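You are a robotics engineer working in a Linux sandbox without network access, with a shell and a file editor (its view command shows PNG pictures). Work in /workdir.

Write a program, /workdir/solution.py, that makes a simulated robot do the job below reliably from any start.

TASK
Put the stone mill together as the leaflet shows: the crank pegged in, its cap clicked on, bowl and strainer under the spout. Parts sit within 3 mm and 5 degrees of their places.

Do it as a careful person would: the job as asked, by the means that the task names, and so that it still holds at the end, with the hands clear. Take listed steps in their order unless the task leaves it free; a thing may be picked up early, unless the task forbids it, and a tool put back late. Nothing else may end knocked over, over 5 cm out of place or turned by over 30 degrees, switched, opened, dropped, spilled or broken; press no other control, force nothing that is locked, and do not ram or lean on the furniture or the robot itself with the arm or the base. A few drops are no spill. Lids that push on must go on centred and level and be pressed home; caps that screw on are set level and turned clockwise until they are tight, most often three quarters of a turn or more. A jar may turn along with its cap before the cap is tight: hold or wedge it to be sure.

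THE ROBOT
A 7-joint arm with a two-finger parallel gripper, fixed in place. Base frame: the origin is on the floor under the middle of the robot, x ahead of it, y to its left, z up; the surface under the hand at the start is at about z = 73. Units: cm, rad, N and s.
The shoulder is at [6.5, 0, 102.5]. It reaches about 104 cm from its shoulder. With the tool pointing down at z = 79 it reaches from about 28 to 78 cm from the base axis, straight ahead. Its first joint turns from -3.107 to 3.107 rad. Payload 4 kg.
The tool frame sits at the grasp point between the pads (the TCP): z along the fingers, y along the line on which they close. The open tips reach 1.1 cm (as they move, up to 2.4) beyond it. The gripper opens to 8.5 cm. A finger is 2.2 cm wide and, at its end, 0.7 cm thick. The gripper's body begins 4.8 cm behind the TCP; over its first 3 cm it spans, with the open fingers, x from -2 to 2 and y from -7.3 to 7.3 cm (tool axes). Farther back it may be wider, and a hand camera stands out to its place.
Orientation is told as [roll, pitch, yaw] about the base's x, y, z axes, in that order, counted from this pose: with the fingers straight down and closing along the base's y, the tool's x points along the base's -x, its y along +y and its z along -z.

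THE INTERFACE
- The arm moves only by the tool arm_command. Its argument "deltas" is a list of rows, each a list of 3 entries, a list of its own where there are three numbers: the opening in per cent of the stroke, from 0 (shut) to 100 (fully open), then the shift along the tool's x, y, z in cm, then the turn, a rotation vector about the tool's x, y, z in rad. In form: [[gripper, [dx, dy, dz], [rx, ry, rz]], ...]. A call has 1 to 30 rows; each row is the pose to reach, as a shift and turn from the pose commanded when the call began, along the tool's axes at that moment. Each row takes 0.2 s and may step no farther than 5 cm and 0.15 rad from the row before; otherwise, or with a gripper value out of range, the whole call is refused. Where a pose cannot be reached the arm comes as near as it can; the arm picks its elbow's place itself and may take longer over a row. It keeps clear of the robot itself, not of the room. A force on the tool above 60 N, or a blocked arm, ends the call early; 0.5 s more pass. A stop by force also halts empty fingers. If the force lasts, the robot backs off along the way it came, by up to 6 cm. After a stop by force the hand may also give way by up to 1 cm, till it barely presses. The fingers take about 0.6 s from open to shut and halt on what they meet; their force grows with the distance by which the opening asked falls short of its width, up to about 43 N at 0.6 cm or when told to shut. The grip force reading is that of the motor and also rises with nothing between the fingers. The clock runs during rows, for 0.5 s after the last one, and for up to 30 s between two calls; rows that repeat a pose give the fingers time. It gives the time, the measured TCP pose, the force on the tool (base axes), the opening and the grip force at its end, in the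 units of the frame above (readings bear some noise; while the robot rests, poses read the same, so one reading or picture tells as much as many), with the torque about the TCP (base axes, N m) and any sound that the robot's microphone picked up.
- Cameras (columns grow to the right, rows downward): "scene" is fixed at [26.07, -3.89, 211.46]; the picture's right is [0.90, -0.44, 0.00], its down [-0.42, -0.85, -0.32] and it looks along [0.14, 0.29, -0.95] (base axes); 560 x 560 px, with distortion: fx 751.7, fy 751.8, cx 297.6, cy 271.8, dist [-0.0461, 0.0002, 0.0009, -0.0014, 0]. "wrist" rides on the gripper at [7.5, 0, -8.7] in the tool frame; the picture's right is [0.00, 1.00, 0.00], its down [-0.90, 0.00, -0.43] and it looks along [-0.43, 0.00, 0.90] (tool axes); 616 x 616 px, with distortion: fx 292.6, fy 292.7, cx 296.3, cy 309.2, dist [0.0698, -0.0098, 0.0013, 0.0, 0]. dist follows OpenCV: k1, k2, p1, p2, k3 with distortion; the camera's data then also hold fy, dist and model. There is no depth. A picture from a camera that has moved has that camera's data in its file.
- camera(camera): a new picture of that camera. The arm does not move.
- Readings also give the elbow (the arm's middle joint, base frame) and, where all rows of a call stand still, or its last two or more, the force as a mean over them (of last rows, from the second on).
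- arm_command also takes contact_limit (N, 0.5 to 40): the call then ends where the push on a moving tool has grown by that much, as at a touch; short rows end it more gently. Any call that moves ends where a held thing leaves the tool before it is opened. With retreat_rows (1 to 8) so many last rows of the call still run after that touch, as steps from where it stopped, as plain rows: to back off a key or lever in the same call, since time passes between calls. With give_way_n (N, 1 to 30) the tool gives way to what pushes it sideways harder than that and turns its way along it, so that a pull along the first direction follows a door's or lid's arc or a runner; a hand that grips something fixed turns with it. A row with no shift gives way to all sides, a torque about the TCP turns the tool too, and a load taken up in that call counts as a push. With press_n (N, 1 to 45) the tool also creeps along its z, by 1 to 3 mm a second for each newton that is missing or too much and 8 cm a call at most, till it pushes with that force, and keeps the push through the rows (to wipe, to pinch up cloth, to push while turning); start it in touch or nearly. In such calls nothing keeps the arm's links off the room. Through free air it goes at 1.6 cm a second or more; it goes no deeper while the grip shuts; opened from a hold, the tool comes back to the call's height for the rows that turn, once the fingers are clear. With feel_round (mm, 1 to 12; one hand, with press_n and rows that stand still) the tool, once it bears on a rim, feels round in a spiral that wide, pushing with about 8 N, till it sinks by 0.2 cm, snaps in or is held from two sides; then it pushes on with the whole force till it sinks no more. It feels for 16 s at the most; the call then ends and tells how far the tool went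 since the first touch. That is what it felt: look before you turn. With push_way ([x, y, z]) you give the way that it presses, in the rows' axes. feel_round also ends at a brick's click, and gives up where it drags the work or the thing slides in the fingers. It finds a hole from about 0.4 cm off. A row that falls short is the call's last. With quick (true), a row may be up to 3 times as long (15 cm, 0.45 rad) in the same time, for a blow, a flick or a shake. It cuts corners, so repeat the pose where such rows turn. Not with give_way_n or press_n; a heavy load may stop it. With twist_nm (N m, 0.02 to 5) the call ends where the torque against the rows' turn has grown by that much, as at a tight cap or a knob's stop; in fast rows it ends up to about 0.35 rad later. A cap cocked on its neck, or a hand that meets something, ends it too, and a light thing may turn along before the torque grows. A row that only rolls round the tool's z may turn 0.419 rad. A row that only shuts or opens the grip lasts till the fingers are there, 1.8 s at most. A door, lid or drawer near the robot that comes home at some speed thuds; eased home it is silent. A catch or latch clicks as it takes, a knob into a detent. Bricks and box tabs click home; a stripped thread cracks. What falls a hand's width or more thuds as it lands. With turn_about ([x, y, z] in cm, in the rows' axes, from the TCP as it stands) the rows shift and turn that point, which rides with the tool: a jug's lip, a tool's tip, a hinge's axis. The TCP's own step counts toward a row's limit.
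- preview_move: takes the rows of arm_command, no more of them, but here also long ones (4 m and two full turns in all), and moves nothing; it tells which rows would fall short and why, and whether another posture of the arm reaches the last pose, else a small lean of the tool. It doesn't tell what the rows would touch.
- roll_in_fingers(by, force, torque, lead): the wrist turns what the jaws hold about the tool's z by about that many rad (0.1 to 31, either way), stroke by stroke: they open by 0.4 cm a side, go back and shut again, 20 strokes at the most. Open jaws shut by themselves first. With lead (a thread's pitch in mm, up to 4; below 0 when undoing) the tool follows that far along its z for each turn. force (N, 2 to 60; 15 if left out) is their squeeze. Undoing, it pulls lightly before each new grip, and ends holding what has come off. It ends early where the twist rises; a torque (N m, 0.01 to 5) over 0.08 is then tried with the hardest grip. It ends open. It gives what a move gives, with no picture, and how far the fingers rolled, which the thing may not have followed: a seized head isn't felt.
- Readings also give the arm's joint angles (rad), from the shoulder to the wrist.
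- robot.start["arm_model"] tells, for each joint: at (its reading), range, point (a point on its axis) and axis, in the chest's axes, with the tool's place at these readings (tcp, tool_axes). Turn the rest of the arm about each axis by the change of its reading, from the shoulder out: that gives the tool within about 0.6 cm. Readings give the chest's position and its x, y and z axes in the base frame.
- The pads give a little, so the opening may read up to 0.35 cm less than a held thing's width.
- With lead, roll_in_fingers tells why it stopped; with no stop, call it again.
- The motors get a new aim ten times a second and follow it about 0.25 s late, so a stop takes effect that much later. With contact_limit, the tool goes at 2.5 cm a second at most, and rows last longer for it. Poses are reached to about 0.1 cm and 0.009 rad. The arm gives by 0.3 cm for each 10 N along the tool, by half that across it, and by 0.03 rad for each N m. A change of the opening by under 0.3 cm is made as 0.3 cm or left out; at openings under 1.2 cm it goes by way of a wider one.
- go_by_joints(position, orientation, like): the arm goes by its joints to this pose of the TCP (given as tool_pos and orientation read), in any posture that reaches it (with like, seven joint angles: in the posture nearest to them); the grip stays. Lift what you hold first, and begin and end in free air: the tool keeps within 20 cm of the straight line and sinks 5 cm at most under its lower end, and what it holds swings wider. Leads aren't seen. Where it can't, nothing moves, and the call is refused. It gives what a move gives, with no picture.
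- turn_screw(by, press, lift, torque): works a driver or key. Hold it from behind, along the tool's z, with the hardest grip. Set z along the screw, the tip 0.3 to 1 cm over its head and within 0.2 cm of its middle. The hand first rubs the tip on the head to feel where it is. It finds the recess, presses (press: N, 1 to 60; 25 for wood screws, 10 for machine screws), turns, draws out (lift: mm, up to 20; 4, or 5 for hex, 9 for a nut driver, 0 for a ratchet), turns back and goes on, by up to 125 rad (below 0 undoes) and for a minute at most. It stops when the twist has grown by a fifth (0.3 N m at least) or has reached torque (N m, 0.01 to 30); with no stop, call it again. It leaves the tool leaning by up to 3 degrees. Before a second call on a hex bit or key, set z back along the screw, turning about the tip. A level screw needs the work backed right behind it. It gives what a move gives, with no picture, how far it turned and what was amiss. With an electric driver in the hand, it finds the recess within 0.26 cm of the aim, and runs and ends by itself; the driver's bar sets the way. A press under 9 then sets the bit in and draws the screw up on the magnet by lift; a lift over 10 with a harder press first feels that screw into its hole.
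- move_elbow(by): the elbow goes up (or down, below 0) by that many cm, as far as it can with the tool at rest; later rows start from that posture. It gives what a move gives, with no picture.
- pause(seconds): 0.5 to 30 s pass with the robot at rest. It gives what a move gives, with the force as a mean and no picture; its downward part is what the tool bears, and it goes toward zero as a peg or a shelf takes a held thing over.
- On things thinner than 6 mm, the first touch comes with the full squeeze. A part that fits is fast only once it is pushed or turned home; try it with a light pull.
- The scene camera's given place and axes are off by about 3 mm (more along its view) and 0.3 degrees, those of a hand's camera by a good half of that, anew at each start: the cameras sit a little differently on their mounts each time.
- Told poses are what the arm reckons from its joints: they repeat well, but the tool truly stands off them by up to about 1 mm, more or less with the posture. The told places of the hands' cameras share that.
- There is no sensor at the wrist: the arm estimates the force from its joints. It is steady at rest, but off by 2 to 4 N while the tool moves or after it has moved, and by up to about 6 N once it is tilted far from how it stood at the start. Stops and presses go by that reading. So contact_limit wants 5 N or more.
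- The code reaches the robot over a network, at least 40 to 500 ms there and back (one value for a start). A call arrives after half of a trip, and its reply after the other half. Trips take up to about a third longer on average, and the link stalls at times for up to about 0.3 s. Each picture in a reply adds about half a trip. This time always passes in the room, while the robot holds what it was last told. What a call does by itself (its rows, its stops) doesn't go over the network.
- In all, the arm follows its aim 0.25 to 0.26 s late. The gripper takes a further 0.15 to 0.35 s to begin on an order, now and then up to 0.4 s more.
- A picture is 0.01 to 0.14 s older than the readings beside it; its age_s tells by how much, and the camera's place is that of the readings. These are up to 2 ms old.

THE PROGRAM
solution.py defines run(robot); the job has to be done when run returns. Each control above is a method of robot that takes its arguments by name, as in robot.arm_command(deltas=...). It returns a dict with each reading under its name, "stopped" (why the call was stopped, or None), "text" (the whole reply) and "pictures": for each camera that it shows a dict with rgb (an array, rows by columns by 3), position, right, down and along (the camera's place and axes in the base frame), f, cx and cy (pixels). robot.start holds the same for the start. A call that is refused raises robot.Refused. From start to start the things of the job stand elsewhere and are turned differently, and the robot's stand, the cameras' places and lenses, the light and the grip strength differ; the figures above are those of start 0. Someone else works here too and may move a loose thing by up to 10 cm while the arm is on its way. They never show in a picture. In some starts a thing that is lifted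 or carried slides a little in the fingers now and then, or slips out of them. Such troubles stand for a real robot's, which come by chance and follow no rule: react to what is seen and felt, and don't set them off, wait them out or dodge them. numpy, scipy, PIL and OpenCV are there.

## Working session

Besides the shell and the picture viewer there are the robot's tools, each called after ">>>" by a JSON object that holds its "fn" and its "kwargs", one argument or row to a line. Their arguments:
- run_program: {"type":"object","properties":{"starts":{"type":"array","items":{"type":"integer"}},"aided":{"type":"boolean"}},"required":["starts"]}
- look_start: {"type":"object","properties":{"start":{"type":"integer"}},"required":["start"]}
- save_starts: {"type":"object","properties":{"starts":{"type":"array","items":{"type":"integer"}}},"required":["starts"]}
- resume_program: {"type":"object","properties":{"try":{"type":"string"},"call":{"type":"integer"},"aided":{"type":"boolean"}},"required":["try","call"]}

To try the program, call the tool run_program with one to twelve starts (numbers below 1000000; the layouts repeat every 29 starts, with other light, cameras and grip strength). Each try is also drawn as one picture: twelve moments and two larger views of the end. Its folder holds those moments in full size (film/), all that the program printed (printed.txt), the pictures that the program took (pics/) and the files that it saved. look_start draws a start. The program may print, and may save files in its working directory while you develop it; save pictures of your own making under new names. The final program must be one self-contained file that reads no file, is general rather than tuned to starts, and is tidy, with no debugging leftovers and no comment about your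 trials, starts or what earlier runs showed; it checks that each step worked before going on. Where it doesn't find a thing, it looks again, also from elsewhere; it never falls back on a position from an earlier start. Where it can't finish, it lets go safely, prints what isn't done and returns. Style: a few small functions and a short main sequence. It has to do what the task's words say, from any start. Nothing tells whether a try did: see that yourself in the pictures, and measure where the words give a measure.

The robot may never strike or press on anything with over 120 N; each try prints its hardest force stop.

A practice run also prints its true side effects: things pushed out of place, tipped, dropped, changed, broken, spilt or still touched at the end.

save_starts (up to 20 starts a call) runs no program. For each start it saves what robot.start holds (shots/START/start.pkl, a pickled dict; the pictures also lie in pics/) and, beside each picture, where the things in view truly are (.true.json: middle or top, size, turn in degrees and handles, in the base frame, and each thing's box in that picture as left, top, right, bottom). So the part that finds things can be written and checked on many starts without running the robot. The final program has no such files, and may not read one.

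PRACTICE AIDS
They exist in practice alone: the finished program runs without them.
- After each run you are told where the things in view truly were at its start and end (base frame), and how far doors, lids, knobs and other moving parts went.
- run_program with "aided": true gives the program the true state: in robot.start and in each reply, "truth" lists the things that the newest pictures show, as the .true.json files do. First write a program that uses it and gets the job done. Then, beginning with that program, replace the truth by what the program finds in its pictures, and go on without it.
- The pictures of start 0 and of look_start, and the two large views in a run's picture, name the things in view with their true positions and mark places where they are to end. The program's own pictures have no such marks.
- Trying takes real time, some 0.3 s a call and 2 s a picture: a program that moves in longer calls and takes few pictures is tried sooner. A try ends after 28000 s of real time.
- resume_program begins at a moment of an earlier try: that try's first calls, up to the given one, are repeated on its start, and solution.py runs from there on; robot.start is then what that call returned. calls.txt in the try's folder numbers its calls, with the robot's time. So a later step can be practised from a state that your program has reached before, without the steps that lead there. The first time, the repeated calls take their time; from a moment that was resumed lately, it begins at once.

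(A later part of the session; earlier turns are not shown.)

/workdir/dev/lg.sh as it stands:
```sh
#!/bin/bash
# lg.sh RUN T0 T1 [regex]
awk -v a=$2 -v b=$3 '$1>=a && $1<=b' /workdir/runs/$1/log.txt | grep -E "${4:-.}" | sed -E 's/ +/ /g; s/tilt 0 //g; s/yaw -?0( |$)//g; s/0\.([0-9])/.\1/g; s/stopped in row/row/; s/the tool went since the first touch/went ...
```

View /workdir/runs/041_start117/film.png

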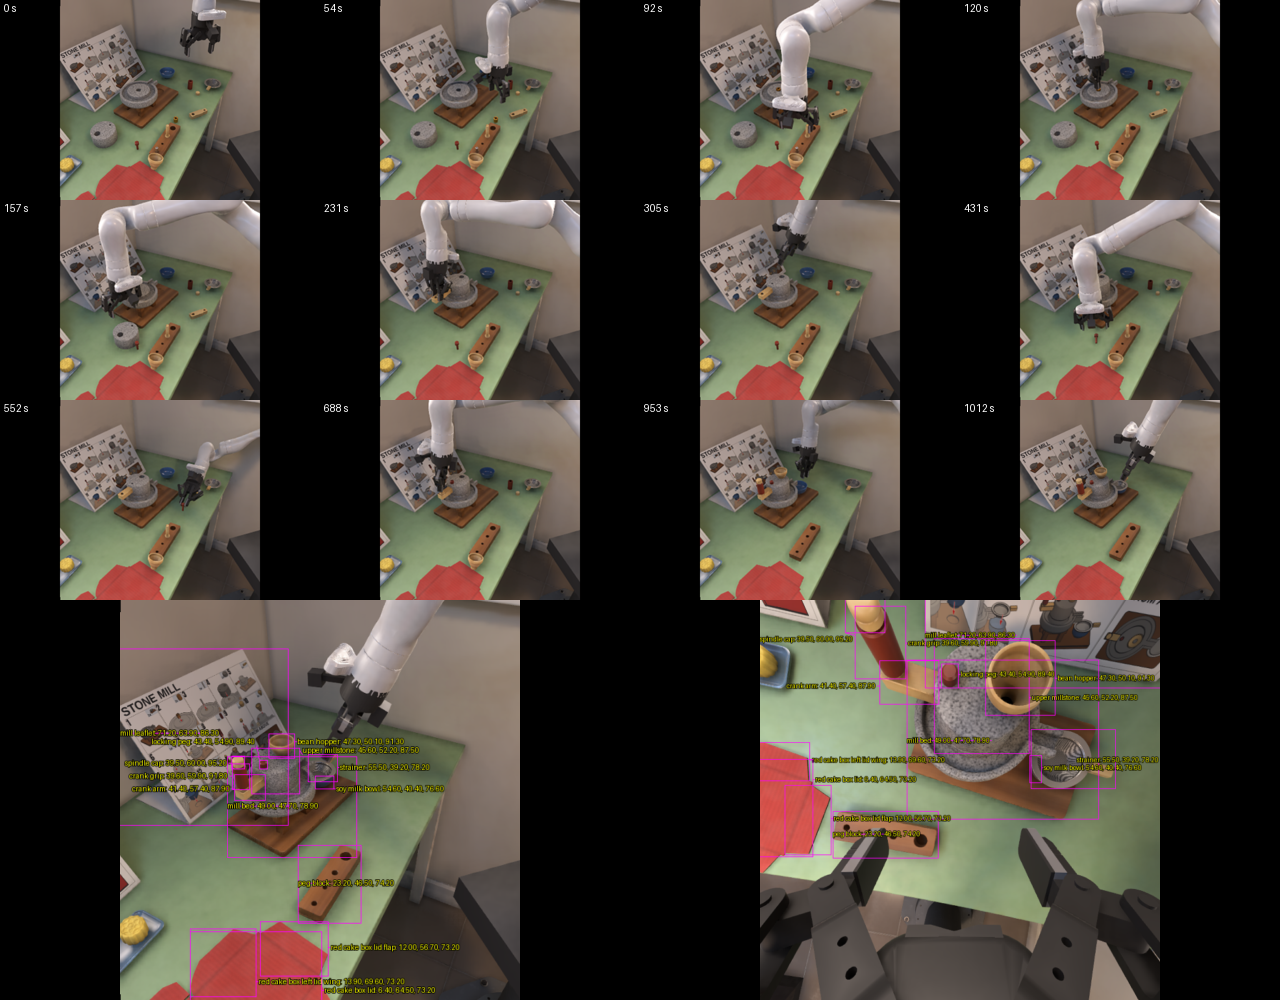

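```bash
cd /workdir && awk '$2>=450 && $2<=610' runs/041_start117/trace.txt | sed -E "s/'hardest[^']*',?//; s/F \[[^]]*\] T \[[^]]*\]//; s/ +/ /g" | cut -c1-200; cat src/f_plan.py
```

```text
132 450.0 [36.49 32.74 80.42] w 2.91 q [ 0.85 0.65 0.04 1.81 -0.03 0.7 0.38]
133 451.6 [36.49 32.74 80.44] w 8.49 q [ 0.85 0.65 0.04 1.81 -0.03 0.7 0.38]
134 458.9 [36.31 32.38 89.26] w 8.49 q [ 1.2 0.43 0.58 1.94 -0.49 0.72 -1.48]
135 461.7 [36.27 32.27 88.65] w 8.49 q [ 1.3 0.45 0.75 2.03 -0.72 0.67 -2.04]
136 462.9 [36.29 32.29 88.68] w 8.49 ['out of reach, approached as far as the arm can: row 1'] q [ 1.2 0.41 0.6 2.03 -0.63 0.63 -2.13]
137 467.9 [36.2 32.15 79.55] w 8.49 q [ 0.99 0.59 0.34 2.11 -0.93 0.38 -1.83]
138 470.1 [36.2 32.17 79.58] w 3.24 q [ 0.99 0.59 0.34 2.11 -0.93 0.38 -1.83]
139 472.9 [36.31 32.41 75.67] w 3.24 q [ 0.84 0.68 0.14 2.12 -1.09 0.23 -1.65]
140 473.9 [36.28 32.43 75.69] w 1.56 q [ 0.84 0.68 0.14 2.13 -1.09 0.22 -1.64]
141 474.9 [36.28 32.42 75.68] w 1.56 q [ 0.84 0.68 0.14 2.13 -1.09 0.22 -1.64]
142 481.8 [37.33 32.62 78.27] w 1.56 q [ 0.07 0.9 -0.5 1.83 -0.42 0.64 0.1 ]
143 488.1 [37.88 33.08 80.03] w 1.56 ['the upper arm leant on something, up to 89 N', 'stopped in row 19: the arm was blocked'] q [-0.16 1.19 -0.82 1.61 -0.13 0.92 1.21]
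144 491.5 [38.04 33.43 80.57] w 1.56 ['the upper arm leant on something, up to 74 N', 'stopped in row 6: the arm was blocked (upper arm on something outside)'] q [-0.15 1.21 -0.81 1.56 -0.16 0.98 1.48
145 492.9 [38.04 33.43 80.56] w 2.91 [] q [-0.15 1.21 -0.81 1.56 -0.16 0.98 1.48]
146 494.3 [38.08 33.41 85.57] w 2.91 [] q [-0.17 1.12 -0.84 1.57 -0.19 1.04 1.43]
147 495.9 [38.04 33.43 85.55] w 8.52 [] q [-0.17 1.12 -0.84 1.57 -0.19 1.03 1.43]
148 502.5 [31.77 19.96 98.67] w 8.52 [] q [-0.3 -0.22 -0.75 2.3 -0.42 0.61 0.49]
149 504.4 [31.77 19.98 98.69] w 8.52 ['out of reach, approached as far as the arm can: row 1', ] q [ 0.26 -0.16 -0.32 2.31 -0.17 0.56 0.21]
150 507.3 [35.87 33.17 98.68] w 8.52 [] q [ 0.41 0.16 -0.48 2.01 0.17 0.56 -0.17]
151 510.2 [23.36 27.56 98.66] w 8.52 [] q [ 0.42 -0.17 -0.48 2.3 -0.23 0.56 0.27]
152 519.7 [44.52 33.94 98.7 ] w 8.52 [] q [ 0.4 0.3 -0.41 1.83 0.25 0.6 -0.21]
153 522.5 [48.07 47.32 98.7 ] w 8.52 [] q [ 0.61 0.56 -0.39 1.42 0.32 0.78 -0.24]
154 525.5 [35.06 42.23 98.69] w 8.52 [] q [ 0.6 0.31 -0.47 1.83 0.27 0.6 -0.24]
155 534.2 [34.22 36.36 88.61] w 8.52 [] q [ 0.7 0.72 -0.56 1.51 0.53 1.27 0.4 ]
156 539.0 [34.26 36.34 79.6 ] w 8.52 [] q [ 0.74 0.85 -0.49 1.59 0.61 1.07 0.31]
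157 541.4 [34.29 36.32 79.65] w 3.12 [] q [ 0.73 0.85 -0.49 1.59 0.61 1.07 0.32]
158 544.2 [34.2 36.47 75.68] w 3.12 [] q [ 0.76 0.92 -0.46 1.6 0.64 1. 0.28]
159 545.2 [34.28 36.33 75.7 ] w 1.56 [] q [ 0.75 0.92 -0.46 1.6 0.64 1. 0.28]
160 546.2 [34.27 36.34 75.7 ] w 1.56 [] q [ 0.75 0.92 -0.46 1.6 0.64 1. 0.28]
161 552.4 [38.23 32.81 79.25] w 1.56 ['the upper arm leant on something, up to 14 N', ] q [-0.32 1.62 -1.23 1.44 0.29 1.14 1.78]
162 554.3 [38.25 32.72 79.28] w 1.56 [] q [-0.2 1.38 -0.82 1.45 -0.2 1.13 2.18]
163 556.9 [38.08 32.96 78.48] w 1.56 [] q [-0.11 1.18 -0.75 1.58 -0.13 0.92 2.07]
164 559.5 [38.11 32.91 77.71] w 1.56 [] q [-0.1 1.19 -0.75 1.58 -0.13 0.92 2.07]
165 560.8 [38.08 32.9 77.68] w 2.91 [] q [-0.1 1.19 -0.75 1.58 -0.13 0.92 2.07]
166 562.3 [38.07 32.87 82.62] w 2.91 [] q [-0.12 1.09 -0.79 1.59 -0.15 0.98 2.02]
167 564.3 [38.07 32.87 82.61] w 8.52 [] q [-0.12 1.09 -0.79 1.59 -0.15 0.98 2.02]
168 571.4 [37.06 34.05 88.81] w 8.52 [] q [ 0.8 0.53 -0.04 1.7 0.03 0.92 -0.07]
169 572.4 [36.94 33.98 88.6 ] w 8.52 [] q [ 0.8 0.53 -0.04 1.71 0.03 0.91 -0.07]
170 576.4 [36.99 34. 82.12] w 8.52 [] q [ 0.8 0.64 -0.04 1.77 0.03 0.74 -0.07]
171 585.2 [34.77 36.05 88.76] w 8.52 [] q [ 1.64 0.79 0.64 1.58 0.2 1.11 -1.99]
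172 586.7 [34.8 36.07 88.8 ] w 8.52 ['out of reach, approached as far as the arm can: row 1', ] q [ 1.48 0.74 0.35 1.57 0.39 1.16 -2.16]
173 591.7 [34.79 35.99 79.49] w 8.52 [] q [ 1.48 0.91 0.36 1.61 0.38 0.98 -2.26]
174 593.8 [34.77 35.99 79.49] w 3.15 [] q [ 1.48 0.91 0.36 1.62 0.38 0.98 -2.26]
175 596.6 [34.8 36.02 75.54] w 3.15 [] q [ 1.48 0.98 0.35 1.62 0.37 0.9 -2.29]
176 598.0 [34.76 36.08 75.62] w 1.56 [] q [ 1.47 0.98 0.34 1.62 0.39 0.91 -2.3 ]
177 599.0 [34.76 36.08 75.62] w 1.56 [] q [ 1.47 0.98 0.34 1.62 0.39 0.91 -2.3 ]
178 603.8 [38.13 32.86 79.62] w 1.56 [] q [ 0.03 1.01 -0.54 1.63 -0.34 0.93 -0.94]
179 605.2 [38.14 32.9 78.68] w 1.56 [] q [ 0.03 1.04 -0.54 1.63 -0.34 0.91 -0.93]
180 607.6 [38.08 32.84 78.3 ] w 1.56 [ 'stopped in row 9: contact'] q [ 0.02 1.05 -0.54 1.62 -0.34 0.91 -0.92]
181 609.2 [38.08 32.85 78.3 ] w 2.97 [] q [ 0.02 1.05 -0.54 1.62 -0.34 0.91 -0.92]
# ---------------------------------------------------------------- planning grasps and ways

LEANS = np.radians([0, 10, -10, 20, -20, 30, -30])
BOWL_SLOPE = 0.16
CLEARANCE = 2.5
DRAGGING = 2.0

# pose: the part's, turned to suit. grasp: the tool in the part's frame. width: between the fingers.
# The part is mounted, unless there is a target to set it down at or a shift to slide it by.
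Plan = namedtuple("Plan", "cost pose grasp width target shift", defaults=[None] * 5)
NO_PLAN = Plan(np.inf)


def cheapest(plans):
    return min(plans, key=lambda plan: plan.cost, default=NO_PLAN)


def pinch(point, yaw, lean, width):
    """The tool pose that has the ends of the pads at this point."""
    return hand(point, yaw, lean) * Pose(UP * (0.5 - tip_reach(width)))


def mounting_grasps(part):
    """Ways to hold a part so that it can go into its place."""
    def at(x, y, yaw, lean):
        return pinch([x, y, part.tips + 0.5 + 0.61 * abs(np.sin(lean))], yaw, lean, part.width)

    if part.name == "stone":
        x = (5 - part.width / 2) * (1 if part is STONE_BY_RIM else -1)
        return [at(x, 0, side * np.pi / 2, 0) for side in (-1, 1)]
    if part.name == "bowl":
        return [at(0, 4 * side, 0, lean).turned(-side * BOWL_SLOPE * X, np.array([0, 4 * side, 3.2]))
                for side in (-1, 1) for lean in LEANS]
    x = {"crank": -2.2, "strainer": 6.0}.get(part.name, 0)
    return [at(x, 0, yaw, lean) for yaw in (0, np.pi)[:1 + (part.name not in ROUND)] for lean in LEANS]


def turning_grasps(part):
    """Ways to hold a part by its waist from any side, or else by its ends, each with the width between the fingers."""
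    waist, length = UP * part.waist, corners(part.name)[:, 2].max()
    grasps = [(pinch(waist, yaw, lean, part.width), part.width) for yaw in (0, np.pi) for lean in around(48)]
    if length < 7 and part.name != "hopper":
        grasps += [(Pose(UP * length / 2, spin(X * np.pi / 2)) * pinch([x, 0, 0], yaw, lean, length), length)
                   for x in (0, 0.5, -0.5, 0.9, -0.9) for yaw in (0, np.pi)
                   for lean in around(1 if part.name in ROUND else 48)]
    return grasps


def opening_for(width):
    return width and min(OPEN, max(width + 1.6, 2.4))


def effort(bench, relief, tool, width, rise):
    """How awkward it is to have the tool here on a part this wide; endless if it cannot be."""
    joints = tool.R[2, 2] < -0.35 and abs(tool.R[2, 1]) < 0.3 and posture(tool + UP * rise) and posture(tool)
    if not joints:
        return np.inf
    pads, links, rest = map(tool, gripper_points(round(opening_for(width), 1)))
    pads = np.vstack([pads, tool(gripper_points(round(width, 1))[0])])
    if (max(relief.sunk(pads, 0.25) + 0.05, relief.sunk(links, 0.25) + 0.3, relief.sunk(rest, 0.75) + 0.5) > 0
            or bench.fouls_wall(rest) or bench.fouls_wall(rest + UP * 10)):
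        return np.inf
    crowding = sum(np.clip(relief.sunk(points, margin) + room, 0, 1)
                   for points, margin, room in ((pads, 0.75, 0.1), (links, 0.75, 1), (links, 2.0, 0), (rest, 2.0, 2)))
    span, wrist_radius = span_to(tool + UP * rise), np.hypot(*(tool(-HAND * UP) - SHOULDER)[:2])
    strain = 0.1 * joints[6] ** 2 + 0.3 * joints[4] ** 2 + 0.3 * max(0, span - 70) + 0.3 * max(0, 26 - wrist_radius)
    return crowding + strain + 1.5 * (np.pi - tool.tilt)


def overload(tool):
    """The cost of holding the stone with the tool here. Far out, the shoulder cannot bear it."""
    return 0.4 * max(0, to_polar(tool)[0] - 64) ** 2


def best_stone_place(bench, relief, part, grasp):
    """The stone may go on turned, to spare shoulder and wrist. It is then turned home, with a new grasp if need be."""
    plans = []
    for sense in (1, -1):
        blocked = False
        for angle in around(24)[:13]:
            pose = bench.place_of(part) * upright([0, 0, 0], sense * angle)
            blocked |= effort(bench, relief, pose * grasp, part.width, 0) == np.inf
            cost = effort(bench, relief, pose * grasp, part.width, part.depth + 1) + overload(pose * grasp)
            plans.append(Plan(cost + angle + (angle > 0) + 4 * blocked, pose))
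    return cheapest(plans)


def free_turn(bench, tool, width, angle):
    """The turn nearest to this angle, either way round, that the tool can give the stone on its pin."""
    relief, reached = bench.relief(without="stone"), []
    for goal in (angle, angle - 2 * np.pi * np.sign(angle)):
        turns = np.linspace(0, goal, int(abs(goal) / 0.13) + 2)
        free = [effort(bench, relief, tool.turned(UP * turn, bench.poses["stone"].p), width, 0) < np.inf
                for turn in turns[1:-1]]
        if all(free):
            return goal
        reached.append(turns[free.index(False)])
    return min(reached, key=lambda turn: abs(wrap(angle - turn)))


def best_place(bench, relief, part, grasp):
    """The easiest turn of a part in its place for this grasp."""
    if part is PART["stone"]:
        return best_stone_place(bench, relief, part, grasp)
    rise = part.depth + 1 if part.way[2] else 0
    return cheapest(Plan(effort(bench, relief, pose * grasp, part.width, rise), pose)
                    for pose in equivalents(part.name, bench.place_of(part)))


def plan_mounting(bench, relief, part):
    """The grasp that serves best both where the part lies and where it goes."""
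    best, poses = NO_PLAN, equivalents(part.name, bench.poses[part.name], flips=True)
    for grasp in mounting_grasps(part):
        taking = cheapest(Plan(effort(bench, relief, pose * grasp, part.width, 1), pose, grasp, part.width)
                          for pose in poses)
        if taking.cost < best.cost:
            blind = grasp.R[0, 0] * {"crank": -1, "strainer": 1}.get(part.name, 0) > 0
            cost = taking.cost + 3 * blind + best_place(bench, relief, part, grasp).cost
            best = cheapest([best, taking._replace(cost=cost)])
    return best


def ways_to_lift(bench, relief, part, pose):
    """The easiest form of each turning grasp, drawn up where the pads would meet the table."""
    plans, poses = [], equivalents(part.name, pose, flips=True)
    for grasp, width in turning_grasps(part):
        options = []
        for each in poses:
            tool = each * grasp
            if tool.R[2, 2] < -0.35 and abs(tool.R[2, 1]) < 0.3:
                pads = tool(gripper_points(round(width, 1))[0])
                lift = max(0, relief.sunk(pads, 0.25) + 0.12)
                if pads[:, 2].min() + lift < each(UP * part.waist)[2] - 0.25:
                    tool += UP * lift
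                    options.append(Plan(effort(bench, relief, tool, width, 3), each, each.inv() * tool, width))
        plans.append(cheapest(options))
    return [plan for plan in plans if plan.cost < np.inf]


def free_spots(bench, relief, near):
    """A few open places on the table that the arm reaches well."""
    spots = table_grid(1.0, radius=68)
    room = np.minimum(map_at(relief.gaps(TABLE + 0.05), spots), bench.depth(spots) - 3)
    appeal = (room.clip(None, 11) - 0.03 * np.linalg.norm(spots - near, axis=1)
              - 0.3 * (abs(np.hypot(*(spots - SHOULDER)[:, :2].T) - 52) - 8).clip(0))
    chosen = []
    for _ in range(3):
        chosen.append(spots[appeal.argmax()])
        appeal[np.linalg.norm(spots - chosen[-1], axis=1) < 10] = -np.inf
    return chosen


def ways_down(bench, relief, plans, rests, spots):
    """The plans with each target at which their grasp can set the part down, easiest first."""
    targets = [(upright(spot, yaw) * rest, 0.5 * rank) for rank, spot in enumerate(spots)
               for rest in rests for yaw in around(16)]
    found = [cheapest(plan._replace(target=target, cost=plan.cost + extra
                                    + effort(bench, relief, target * plan.grasp + UP * 0.1, plan.width, 3))
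                      for plan in plans) for target, extra in targets]
    return sorted((plan for plan in found if plan.cost < np.inf), key=lambda plan: plan.cost)


def plan_righting(bench, relief, part):
    """A move that stands the part up in an open place, or else one after which that can be done."""
    pose, rests = bench.poses[part.name], resting_poses(part.name)
    spots, plans = free_spots(bench, relief, pose.p), ways_to_lift(bench, relief, part, pose)
    direct = cheapest(ways_down(bench, relief, plans, rests[:1], spots))
    if direct.cost < np.inf:
        return direct
    for plan in ways_down(bench, relief, plans, rests[1:], spots):
        if ways_down(bench, relief, ways_to_lift(bench, relief, part, plan.target), rests[:1], spots[:1]):
            return plan
    return NO_PLAN


def slides(relief, start):
    """The straight shifts toward the robot along which the stone meets nothing."""
    shifts = []
    for bearing in to_polar(start)[1] + np.radians(range(-75, 76, 15)):
        track = -heading(bearing) * np.arange(1.5, 17, 1.5)[:, None]
        clear = relief.sunk(ring(5, TABLE + 0.05, *start.p[:2]) + track[:, None], 0.75) < 0
        shifts += list(track[np.logical_and.accumulate(clear)])
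    return shifts


def plan_hooking(bench, relief, part):
    """The open fingers hook behind the stone to draw it nearer, in two moves if need be."""
    def outlook(pose):
        lifting = min(effort(bench, relief, pose * grasp, part.width, 1) + overload(pose * grasp)
                      for grasp in mounting_grasps(part))
        return min([lifting] + [DRAGGING + 1 + overload(pose + 0.8 * shift) for shift in slides(relief, pose)])

    stone, best = bench.poses["stone"], NO_PLAN
    for cost, shift in sorted(((outlook(stone + shift) + 0.05 * np.linalg.norm(shift), shift)
                               for shift in slides(relief, stone)), key=lambda pair: pair[0]):
        for lean in np.radians(range(0, 50, 5)) if DRAGGING + cost < best.cost else ():
            behind = upright(stone.p, np.arctan2(-shift[1], -shift[0]))
            tool = behind * hand([5.3, 0, 5.3], 0, lean) * Pose([1.1, 0, 2 - tip_reach(5)])
            hooking = np.mean([effort(bench, relief, tool + shift * k, 3.4, 2) for k in (0, 0.5, 1)])
            best = cheapest([best, Plan(DRAGGING + cost + hooking, stone, stone.inv() * tool, 3.4, shift=shift)])
    return best


def plan_sliding(bench, relief, part):
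    """The shut fingers press on a part that is hemmed in or far out, and draw it into the open."""
    pose = bench.poses[part.name]
    body = pose(corners(part.name))
    gaps = relief.gaps(body[:, 2].min() + 0.5)
    shifts = np.array([heading(bearing) * np.arange(0, 8.5, 0.5)[:, None] for bearing in around(24)])
    moved = body + shifts[:, :, None]
    room = np.minimum(map_at(gaps, moved), bench.depth(moved) - 2).min(2)
    free = np.logical_and.accumulate(room > min(room[0, 0], 1) - CELL, axis=1)
    far = (np.linalg.norm((pose.p + shifts - SHOULDER)[..., :2], axis=2) - 62).clip(0)
    gain = np.where(free, room.clip(None, 5) - 0.3 * far - 0.1 * np.linalg.norm(shifts, axis=2), -np.inf)
    shift = shifts.reshape(-1, 3)[gain.argmax()]
    spot = pose(UP * 0.5) if part.name in DISHES else np.r_[pose(middle(part.name))[:2], body[:, 2].max()]
    tools = [pinch(spot + UP * 0.5, yaw, lean, 0) for yaw in around(16) for lean in LEANS if shift.any()]
    return cheapest(Plan(sum(effort(bench, relief, tool + shift * k, 0, 2) for k in (0, 0.5, 1)),
                         pose, pose.inv() * tool, 0, shift=shift) for tool in tools)


def route(bench, relief, start, goal, points, stride):
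    """Poses that take the tool round the base to the goal, with these points of its frame clear of everything."""
    a, b = to_polar(start), to_polar(goal)
    change = abs(b - a)
    count = int(max(np.hypot(change[0], change[1] * max(a[0], b[0])) / 2.2, (change[1] + change[3:].sum()) / 0.1)) + 2
    even, options = np.linspace(0, 1, count), []
    late, early = even ** 3, 1 - (1 - even) ** 3
    for swinging, turning, dip in ((even, even, 0), (even, late, 0), (even, early, 0), (late, even, 0),
                                   (early, even, 0), (even, even, 8), (even, even, 16)):
        track = a + (b - a) * np.c_[even, swinging, even, turning, turning, turning]
        track[:, 0] -= dip * np.sin(np.pi * even)
        lifts = [relief.sunk(from_polar(*place)(points), 2.0) + CLEARANCE for place in track]
        floor = ndimage.maximum_filter1d(track[:, 2] + np.clip(lifts, 0, None), 3)
        track[:, 2] = np.minimum(np.maximum.accumulate(floor), np.maximum.accumulate(floor[::-1])[::-1])
        poses = [within_reach(from_polar(*place)) for place in track]
        faults = sum(bench.fouls_wall(pose(points)) + (not posture(pose)) for pose in poses)
        options.append((20 * faults + 0.3 * track[:, 2].max() + 0.1 * dip + (turning is not swinging), poses))
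    poses = [start] + min(options, key=lambda option: option[0])[1] + [goal]
    return [within_reach(pose) for pair in zip(poses, poses[1:]) for pose in between(*pair, stride)]
```

```bash
cd /workdir && W=260 dev/lg.sh 041_start115 520 900; echo; W=200 dev/lg.sh 041_start112 85 480 "plan|##|pushed|contact|took|in_place pin|hover|held" | head -120
```

```text
 520 in_place cap 1.00 misfit [.01 .01 0. ] err [-.14 -.12 -.23] tilt 1 bed s.70 err [-.12 -.14 -.13] | stone s.94 err [-.16 -.07 -.11] yaw 1 | crank s1.00 err [-.16 -.1 -.08] tilt 1 | spindle s.00 err [-.18 -.16 -.17] tilt 1
 530 plan stone .03 lean 0 w 1.80 target None shift None q [ .84 .09 -.08 2.07 .03 .55 -.03]
 536 plan stone .03 lean 0 w 1.80 target None shift None q [ .64 .71 .01 1.13 -.01 1.29 .33]
 544 took stone w 1.79 short -.01
 554 steered [0. .05 0. ] true [.04 .05] y0 pin t1 bed s.81 err [-.16 -.2 -.13] | stone s.77 err [-.18 -.07 -.11] | crank s.89 err [-.15 -.14 -.08] tilt 1 | bed s.70 err [-.18 -.15 -.12] | stone s.91 err [-.22 -.12 -.1 ] yaw 1 | bed s.58 err [-.15 -.15 -.13] |
 568 plan stone .03 lean 0 w 1.80 target None shift None q [ .83 .08 -.07 2.08 -0. .54 .02]
 575 plan stone .03 lean 0 w 1.80 target None shift None q [.65 .71 0. 1.12 0. 1.3 .34]
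 583 took stone w 1.79 short -.03
 587 steered [0. .06 .01] true [ .09 -.03] y0 pin t0 bed s.77 err [-.15 -.19 -.12] | stone s.74 err [-.17 -.16 -.1 ] yaw 1 | crank s.82 err [-.11 -.1 -.07] tilt 1 yaw 1 | bed s.70 err [-.2 -.13 -.13] | stone s.90 err [-.2 -.17 -.11] yaw 1 | bed s.56 err [-.13 
 601 steered [-0. .09 .01] true [-.05 -0. ] y-1 pin t0 bed s.84 err [-.16 -.19 -.12] | stone s.78 err [-.15 -.14 -.1 ] yaw 1 | crank s.97 err [-.15 -.13 -.07] tilt 1 yaw 1
 601 plan hopper .02 lean 1 w 5.38 target None shift None q [ .8 .09 -.11 2.07 .02 .55 -.01]
 611 hover hopper (16.49 37.29 72.88 yaw 8.0 tilt .6) .70 moved .31 err [ 0. -.19 -.12] tilt 0
 618 took hopper w 5.36 short -.01
 626 held hopper s.46 slid [-.07 -.01 -.05] [-0. .1 0. ] misfit [3.29 .32 0. ] err [-.11 -.09 -.14] tilt 0
 626 mill bed s.76 err [-.22 -.12 -.15] | bed s.72 err [-.23 -.12 -.15] | stone s.84 err [-.19 -.13 -.13] yaw 1
 629 held hopper s.52 slid [ .01 -0. -.01] [0. 0. 0.] misfit [1.74 .04 0. ] err [-.12 -.1 -.09] tilt 0
 629 mill bed s.67 err [-.19 -.11 -.12] | stone s.80 err [-.15 -.12 -.11] yaw 1
 636 held hopper s.52 slid [-0. 0. 0.] [ 0. -0. 0.] misfit [.02 .01 0. ] err [-.12 -.04 -.09] tilt 0
 636 pushed hopper True left .02 F [ .4 -.4 4.8]
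 642 in_place hopper .87 misfit [.03 .02 0. ] err [-.16 -.06 -.1 ] bed s.74 err [-.23 -.11 -.15] | stone s.81 err [-.22 -.13 -.13] yaw 1
 642 plan bowl .51 lean 9 w .40 target None shift None q [ .67 .68 -0. 1.08 0. 1.39 .03]
 651 hover bowl (71.50 18.38 72.91 yaw -4.6 tilt .6) .86 moved .25 err [-.17 -.03 -.09] tilt 0
 658 took bowl w .55 short -.05
 662 held bowl s.62 slid [-.03 .1 .06] [ 0. -.5 -0. ] misfit [2.47 4.13 .01] err [-.13 -.07 -.14] tilt 1
 662 mill bed s.54 err [-.33 -.03 -.21] | bed s.48 err [-.34 -.04 -.2 ] 
 664 held bowl s.79 slid [ 0. .01 -.01] [ .1 .3 -0. ] misfit [1.12 2.5 .01] err [-.12 -.04 -.17] tilt 1
 664 mill bed s.37 err [-.27 -.02 -.2 ] 
 669 ! ['row 10: contact'] F [ .7 -1.3 .9] z 79.1 w .55
 669 held bowl s.83 slid [ .01 .01 -.09] [ .3 -.2 0. ] misfit [.09 .09 .01] err [-.06 -.05 -.09] tilt 0
 669 pushed bowl True left -.03 F [ .7 -1.3 .9]
 674 in_place bowl .92 misfit [-.01 .03 0. ] err [-.12 -.07 -.07] bed s.55 err [-.26 -.15 -.08] 
 674 plan strainer 2.21 lean 10 w 1.60 target None shift None q [ .33 .91 -.02 1.12 -.17 1.12 .07]
 689 hover strainer (59.02 -2.28 72.86 yaw -21.5 tilt .1) .92 moved .18 err [-.19 -.12 -.07] 
 696 took strainer w 1.61 short -.03
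 702 held strainer s.83 slid [-.04 -.01 -.03] [-0. .4 0. ] misfit [4.2 4.15 .01] err [-.18 -.11 -.16] tilt 1 
 702 mill bed s1.00 err [-.42 -.05 -.13] | bed s1.00 err [-.43 -.06 -.13] | bowl s1.00 err [-.18 -.16 -.12] tilt 0
 704 held strainer s.81 slid [ 0. -0. -0.] [-0. 0. 0.] misfit [2.61 2.51 0. ] err [-.17 -.19 -.13] yaw 1
 704 mill bed s1.00 err [-.45 -.06 -.12] | bowl s.85 err [-.13 -.19 -.1 ] tilt 0
 712 ! ['row 20: contact'] F [ 1.5 -.2 1.8] z 8.4 w 1.61
 712 held strainer s.78 slid [ .03 -.01 .01] [ 0. -.4 0. ] misfit [.05 .11 .01] err [-.14 -.16 -.17] 
 712 pushed strainer True left .06 F [ 1.5 -.2 1.8]
 716 in_place strainer .91 misfit [.08 .11 0. ] err [-.11 -.11 -.03] yaw 1 bed s.65 err [-.39 -.1 -.1 ] | bowl s.00 err [ .05 -.31 -.09] tilt 0
 730 in_place strainer .84 misfit [-0. .32 .01] err [-.14 -.1 -.17] bed s.83 err [-.22 -.2 -.16] | bowl s.02 err [ .2 -.43 -.15] tilt 0
 730 in_place bowl .02 misfit [.53 .2 0. ] err [-.23 -.3 .38] bed s.84 err [-.22 -.2 -.16] 
 730 in_place hopper .74 misfit [-.06 .01 .01] err [-.15 -.09 -.21] bed s.84 err [-.22 -.2 -.16] | stone s.78 err [-.18 -.16 -.15] 
 730 in_place peg .94 misfit [-0. .08 0. ] err [-.17 -.16 -.11] bed s.84 err [-.22 -.2 -.16] | stone s.79 err [-.18 -.16 -.15] yaw -1
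 730 reviewed; to do ['bowl', 'strainer'] {'bowl'}
 750 detect bowl (51.66 39.68 88.44 yaw 179.9 tilt 18.0) .14 err [-9.04 1.48 9.74] tilt 0
 750 in_place bowl .05 misfit [.03 .2 0. ] err [-.26 -.3 -.14] bed s.82 err [-.25 -.22 -.18] 
 772 detect bowl (51.74 39.63 88.42 yaw -179.6 tilt 18.0) .15 err [-8.96 1.43 9.72] tilt 0
 772 in_place bowl .16 misfit [-.39 .22 0. ] err [-.16 -.08 -.55] bed s.62 err [-.27 -.2 -.18] 
 795 detect bowl (51.73 39.65 88.42 yaw -179.9 tilt 179.9) .18 err [-8.97 1.45 9.72] tilt 0
 795 in_place bowl .12 misfit [.02 .23 0. ] err [-.33 -.26 -.12] bed s.59 err [-.27 -.19 -.16] 
 824 detect bowl (51.73 39.64 88.43 yaw -179.9 tilt 18.0) .18 err [-8.97 1.44 9.73] tilt 0
 824 in_place bowl .12 misfit [-.02 .24 0. ] err [-.36 -.27 -.16] bed s.60 err [-.28 -.19 -.16] 
 824 ## Stopped, as the bowl was not found again. Not done: bowl, strainer.
 824 cpu 158.37

 86 held bush s.81 slid [ .01 -.01 -.01] [ 0. .3 -0. ] misfit [1.93 .04 .01] err [ .03 -.1 -.07] tilt 1
 93 held bush s.82 slid [-.02 -0. .01] [ 0. .1 -0. ] misfit [-.07 .01 .01] err [-.03 -.12 -.09] tilt 0
 93 pushed bush True left -.07 F [-1.9 -2.1 4.4]
 99 plan pin .01 lean 0 w 1.00 target None shift None q [ .83 .78 .11 1.1 -.08 1.27 .17]
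 109 hover pin (27.65 4.50 73.32 yaw 58.6 tilt .2) .70 moved .10 err [ .05 -.01 -.08] tilt 0
 118 took pin w 1.01 short .04
 124 held pin s.58 slid [-.15 -0. .99] [ 0. -1.9 -0. ] misfit [3.32 .25 .03] err [-.06 -.16 -1.05] tilt 0
 127 held pin s.63 slid [-.17 .01 .03] [-0. -3.6 0. ] misfit [2.73 .34 .06] err [-.13 -.26 -1.1 ] tilt 2
 136 ! ['row 16: contact'] F [-1.3 -.2 .4] z 9.5 w 1.01
 138 held pin s.66 slid [.04 0. .02] [0. .3 0. ] misfit [1. .11 .01] err [ 0. -.13 -1.17] tilt 6
 138 pushed pin False left 1.02 F [-2.3 -2. 11.8]
 141 held pin s.69 slid [-.05 0. 0. ] [ 0. -1.3 -0. ] misfit [2.77 .12 .03] err [-.03 -.21 -1.11] tilt 5
 144 held pin s.63 slid [-0. -0. 0.] [ .1 -.4 0. ] misfit [2.64 .13 .01] err [-.11 -.19 -1.16] tilt 6
 146 held pin s.63 slid [ .01 -0. -0. ] [0. 0. 0.] misfit [2.74 .14 0. ] err [-.08 -.18 -1.17] tilt 7
 153 ! ['row 15: contact'] F [-.6 .1 1.9] z 9.5 w 1.01
 156 held pin s.61 slid [-.09 -0. .44] [ 0. -.2 0. ] misfit [.54 .09 0. ] err [-.08 -.22 -1.55] tilt 7
 156 pushed pin False left .99 F [-2.9 -2. 11.7]
 159 held pin s.75 slid [-.07 0. -0. ] [-.1 -1.3 -0. ] misfit [2.43 .33 .03] err [-.12 -.23 -1.57] tilt 6
 161 held pin s.75 slid [-.01 -0. -.01] [ 0. -.1 0. ] misfit [2.74 .06 0. ] err [-.12 -.26 -1.55] tilt 8
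 169 ! ['row 18: contact'] F [-1.2 2.1 1.3] z 9.7 w .95
 172 held pin s.79 slid [.33 0. .02] [.1 8.4 0. ] misfit [.78 .95 .15] err [ .2 .06 -1.44] tilt 8
 172 pushed pin False left .71 F [-2.2 .6 1.1]
 175 held pin s.70 slid [-.11 0. -.02] [ .1 -1.3 0. ] misfit [2.88 .63 .12] err [ .09 -.01 -1.42] tilt 7
 179 held pin s.69 slid [-.17 .01 -.05] [-.1 -1.6 -0. ] misfit [2.71 .25 .03] err [-.1 -.25 -1.38] tilt 0
 187 ! ['row 18: contact'] F [ .5 .8 -.3] z 9.7 w .95
 190 held pin s.69 slid [.02 0. .01] [-0. .2 -0. ] misfit [.79 .22 .01] err [-.08 -.29 -1.43] tilt 1
 190 pushed pin False left .80 F [-1.8 -1.5 11.9]
 192 held pin s.71 slid [-.03 0. .01] [-.1 -.7 -0. ] misfit [2.75 .26 .01] err [-.12 -.32 -1.37] tilt 1
 201 ! ['row 18: contact'] F [-1.7 .3 1. ] z 9.7 w .95
 203 held pin s.68 slid [ .01 -0. .01] [0. .1 0. ] misfit [.72 .22 .01] err [-.09 -.19 -1.45] tilt 2
 203 pushed pin False left .73 F [-3.7 -1.8 11.8]
 206 held pin s.63 slid [-.16 0. .02] [-.1 -3.2 -0. ] misfit [2.83 .32 .06] err [-.27 -.35 -1.44] tilt 1
 214 ! ['row 18: contact'] F [-.5 -1.3 1.8] z 9.6 w .95
 217 held pin s.61 slid [ .02 -0. .02] [-0. .1 -0. ] misfit [.64 .1 .01] err [-.14 -.28 -1.53] tilt 5
 217 pushed pin False left .65 F [-1.7 -3. 12.1]
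 220 held pin s.70 slid [-.05 -0. .01] [ 0. -1.1 0. ] misfit [2.85 .4 .03] err [-.19 -.36 -1.52] tilt 4
 222 held pin s.69 slid [-0. -0. .01] [ 0. -.2 0. ] misfit [2.74 .16 .01] err [-.22 -.29 -1.53] tilt 5
 230 ! ['row 17: contact'] F [-1.4 -.1 1.1] z 9.6 w .95
 232 held pin s.64 slid [ .32 -.01 .03] [.1 8.3 0. ] misfit [.67 1.07 .15] err [ .09 -.04 -1.53] tilt 6
 232 pushed pin False left .63 F [-2.3 -1.1 11.7]
 236 ## pin: it does not go in
 241 held pin s.84 slid [-.3 0. -.75] [-0. -.9 -0. ] misfit [-7.49 23.04 .02] err [-.45 -.29 -.76] tilt 3
 261 in_place pin .00 misfit [0. 0. 0.] err [ 1.09 22.54 1.4 ] bed s.65 err [ .16 -.02 -.01] | bush s.62 err [ .1 -.06 -0. ] tilt 0
 276 plan pin .02 lean 0 w 1.00 target None shift None q [ .82 .16 0. 1.98 -.01 .57 .02]
 288 hover pin (47.50 19.12 72.97 yaw 19.6 tilt .2) .83 moved .06 err [ .09 -.08 -.03] tilt 0
 296 took pin w 1.01 short .02
 302 held pin s.77 slid [ .08 -.01 .12] [ 0. -1.1 -0. ] misfit [4.1 .04 .01] err [.1 .01 .19] tilt 0
 305 held pin s.63 slid [-0. -0. .03] [-0. -.4 -0. ] misfit [2.67 .09 .01] err [ .13 -0. .16] tilt 1
 314 ! ['row 21: contact'] F [-2.1 .8 -.2] z 88.7 w .95
 314 held pin s.78 slid [ .02 -0. -.48] [-0. -0. -0.] misfit [.64 .05 0. ] err [.17 .06 .63] tilt 1
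 314 pushed pin False left .17 F [-2.1 .8 -.2]
 318 held pin s.72 slid [ .16 -.01 .17] [-.1 -.8 -0. ] misfit [3.95 .18 .02] err [.2 .22 .54] tilt 1
 321 held pin s.70 slid [-.03 .01 -.06] [-0. .8 0. ] misfit [2.72 .04 .02] err [.26 .12 .53] tilt 2
 330 ! ['row 21: contact'] F [.6 2.3 1.2] z 88.7 w .95
 332 held pin s.77 slid [-.06 0. -.06] [ 0. -0. 0.] misfit [.62 .04 .01] err [.19 .03 .59] tilt 6
 332 pushed pin False left .56 F [-1.3 .8 11.7]
 335 held pin s.57 slid [ .5 -0. .11] [-0. -2.7 -0. ] misfit [2.73 .01 .06] err [.43 .36 .5 ] tilt 7
 338 held pin s.67 slid [.01 0. .03] [-0. -.6 0. ] misfit [2.7 0. .01] err [.4 .3 .49] tilt 10
 345 ! ['row 10: contact'] F [-.5 -1. .6] z 9.1 w .95
 348 held pin s.37 slid [-.04 -.01 -.53] [ 0. .5 -0. ] misfit [1.34 .27 .01] err [.42 .36 1.01] tilt 9
 348 pushed pin False left .80 F [2.6 3.5 .4]
 351 held pin s.64 slid [ .05 -0. -.02] [ 0. 2. -0.] misfit [4.19 .12 .04] err [.42 .35 1.07] tilt 9
 355 held pin s.55 slid [-.03 -0. -.01] [-.1 -.1 -0. ] misfit [3.19 .03 .01] err [.41 .45 .98] tilt 6
 362 ! ['row 11: contact'] F [-.3 -.5 2.2] z 9.2 w .95
 364 held pin s.61 slid [-.08 -0. -.1 ] [.1 1.5 0. ] misfit [2.53 .78 .05] err [.45 .5 .43] tilt 8
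 364 pushed pin False left 2.41 F [-.9 -.2 11.5]
 366 held pin s.65 slid [-0. 0. .01] [0. 0. 0.] misfit [2.88 .27 .02] err [.48 .49 .38] tilt 10
 370 held pin s.60 slid [ .02 -.01 .01] [ 0. .5 -0. ] misfit [2.69 .04 .01] err [.53 .5 .29] tilt 11
 375 ! ['row 6: contact'] F [ .1 -.6 1.6] z 9.2 w .95
 378 held pin s.71 slid [ .07 -0. -.02] [-0. 1.8 0. ] misfit [2.52 .15 .03] err [.58 .6 .31] tilt 12
 378 pushed pin False left 2.50 F [-2.2 -2.9 11.4]
 381 held pin s.63 slid [ 0. -0. -.01] [-0. .1 -0. ] misfit [2.9 .25 .03] err [.59 .58 .4 ] tilt 12
 388 ! ['row 11: contact'] F [.7 .8 2.4] z 89.4 w .95
 391 held pin s.70 slid [-0. .02 -.01] [ 0. -.3 0. ] misfit [1.74 .21 0. ] err [.63 .62 .35] tilt 13
 391 pushed pin False left 1.73 F [ .2 1.3 1.3]
 394 held pin s.70 slid [-.04 -.01 .03] [-.1 -.9 -0. ] misfit [2.93 .44 .03] err [.51 .59 .33] tilt 14
 396 held pin s.70 slid [-.23 .01 -.06] [-0. -7.2 0. ] misfit [2.73 .57 .13] err [.39 .31 .32] tilt 13
 402 ! ['row 6: contact'] F [-.4 .2 .9] z 9.1 w .95
 405 held pin s.64 slid [.02 0. .03] [-.1 -.2 -0. ] misfit [2.56 .48 .01] err [.38 .3 1.23] tilt 5
 405 pushed pin False left 2.58 F [-1. -.5 12.4]
 408 ## pin: it does not go in
 413 held pin s.66 slid [-.25 .02 .27] [0. 2.1 0. ] misfit [-8.39 23.18 .03] err [.31 .03 .08] tilt 2
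 418 ! ['row 8: contact'] F [1.2 .3 1.1] z 77.6 w .95
 434 in_place pin .00 misfit [0. 0. 0.] err [ 1.82 22.72 1.39] bed s.65 err [ .14 -.04 -.02] | bush s.71 err [ .12 -.08 -.01] tilt 0
 450 plan pin .01 lean 0 w 1.00 target None shift None q [ .75 .16 -.07 1.97 -0. .58 .02]
 461 hover pin (46.70 18.90 72.98 yaw 18.7 tilt .1) .84 moved .04 err [ .1 -.09 -.02] tilt 0
 470 took pin w 1.01 short .02
 476 held pin s.55 slid [-.04 0. .03] [ 0. -.3 -0. ] misfit [4.07 .12 .01] err [ .07 -.07 -.05] tilt 1
 480 held pin s.61 slid [-0. -0. .02] [-.1 .6 0. ] misfit [2.68 .06 .01] err [ .03 -.08 -.02] tilt 0
```

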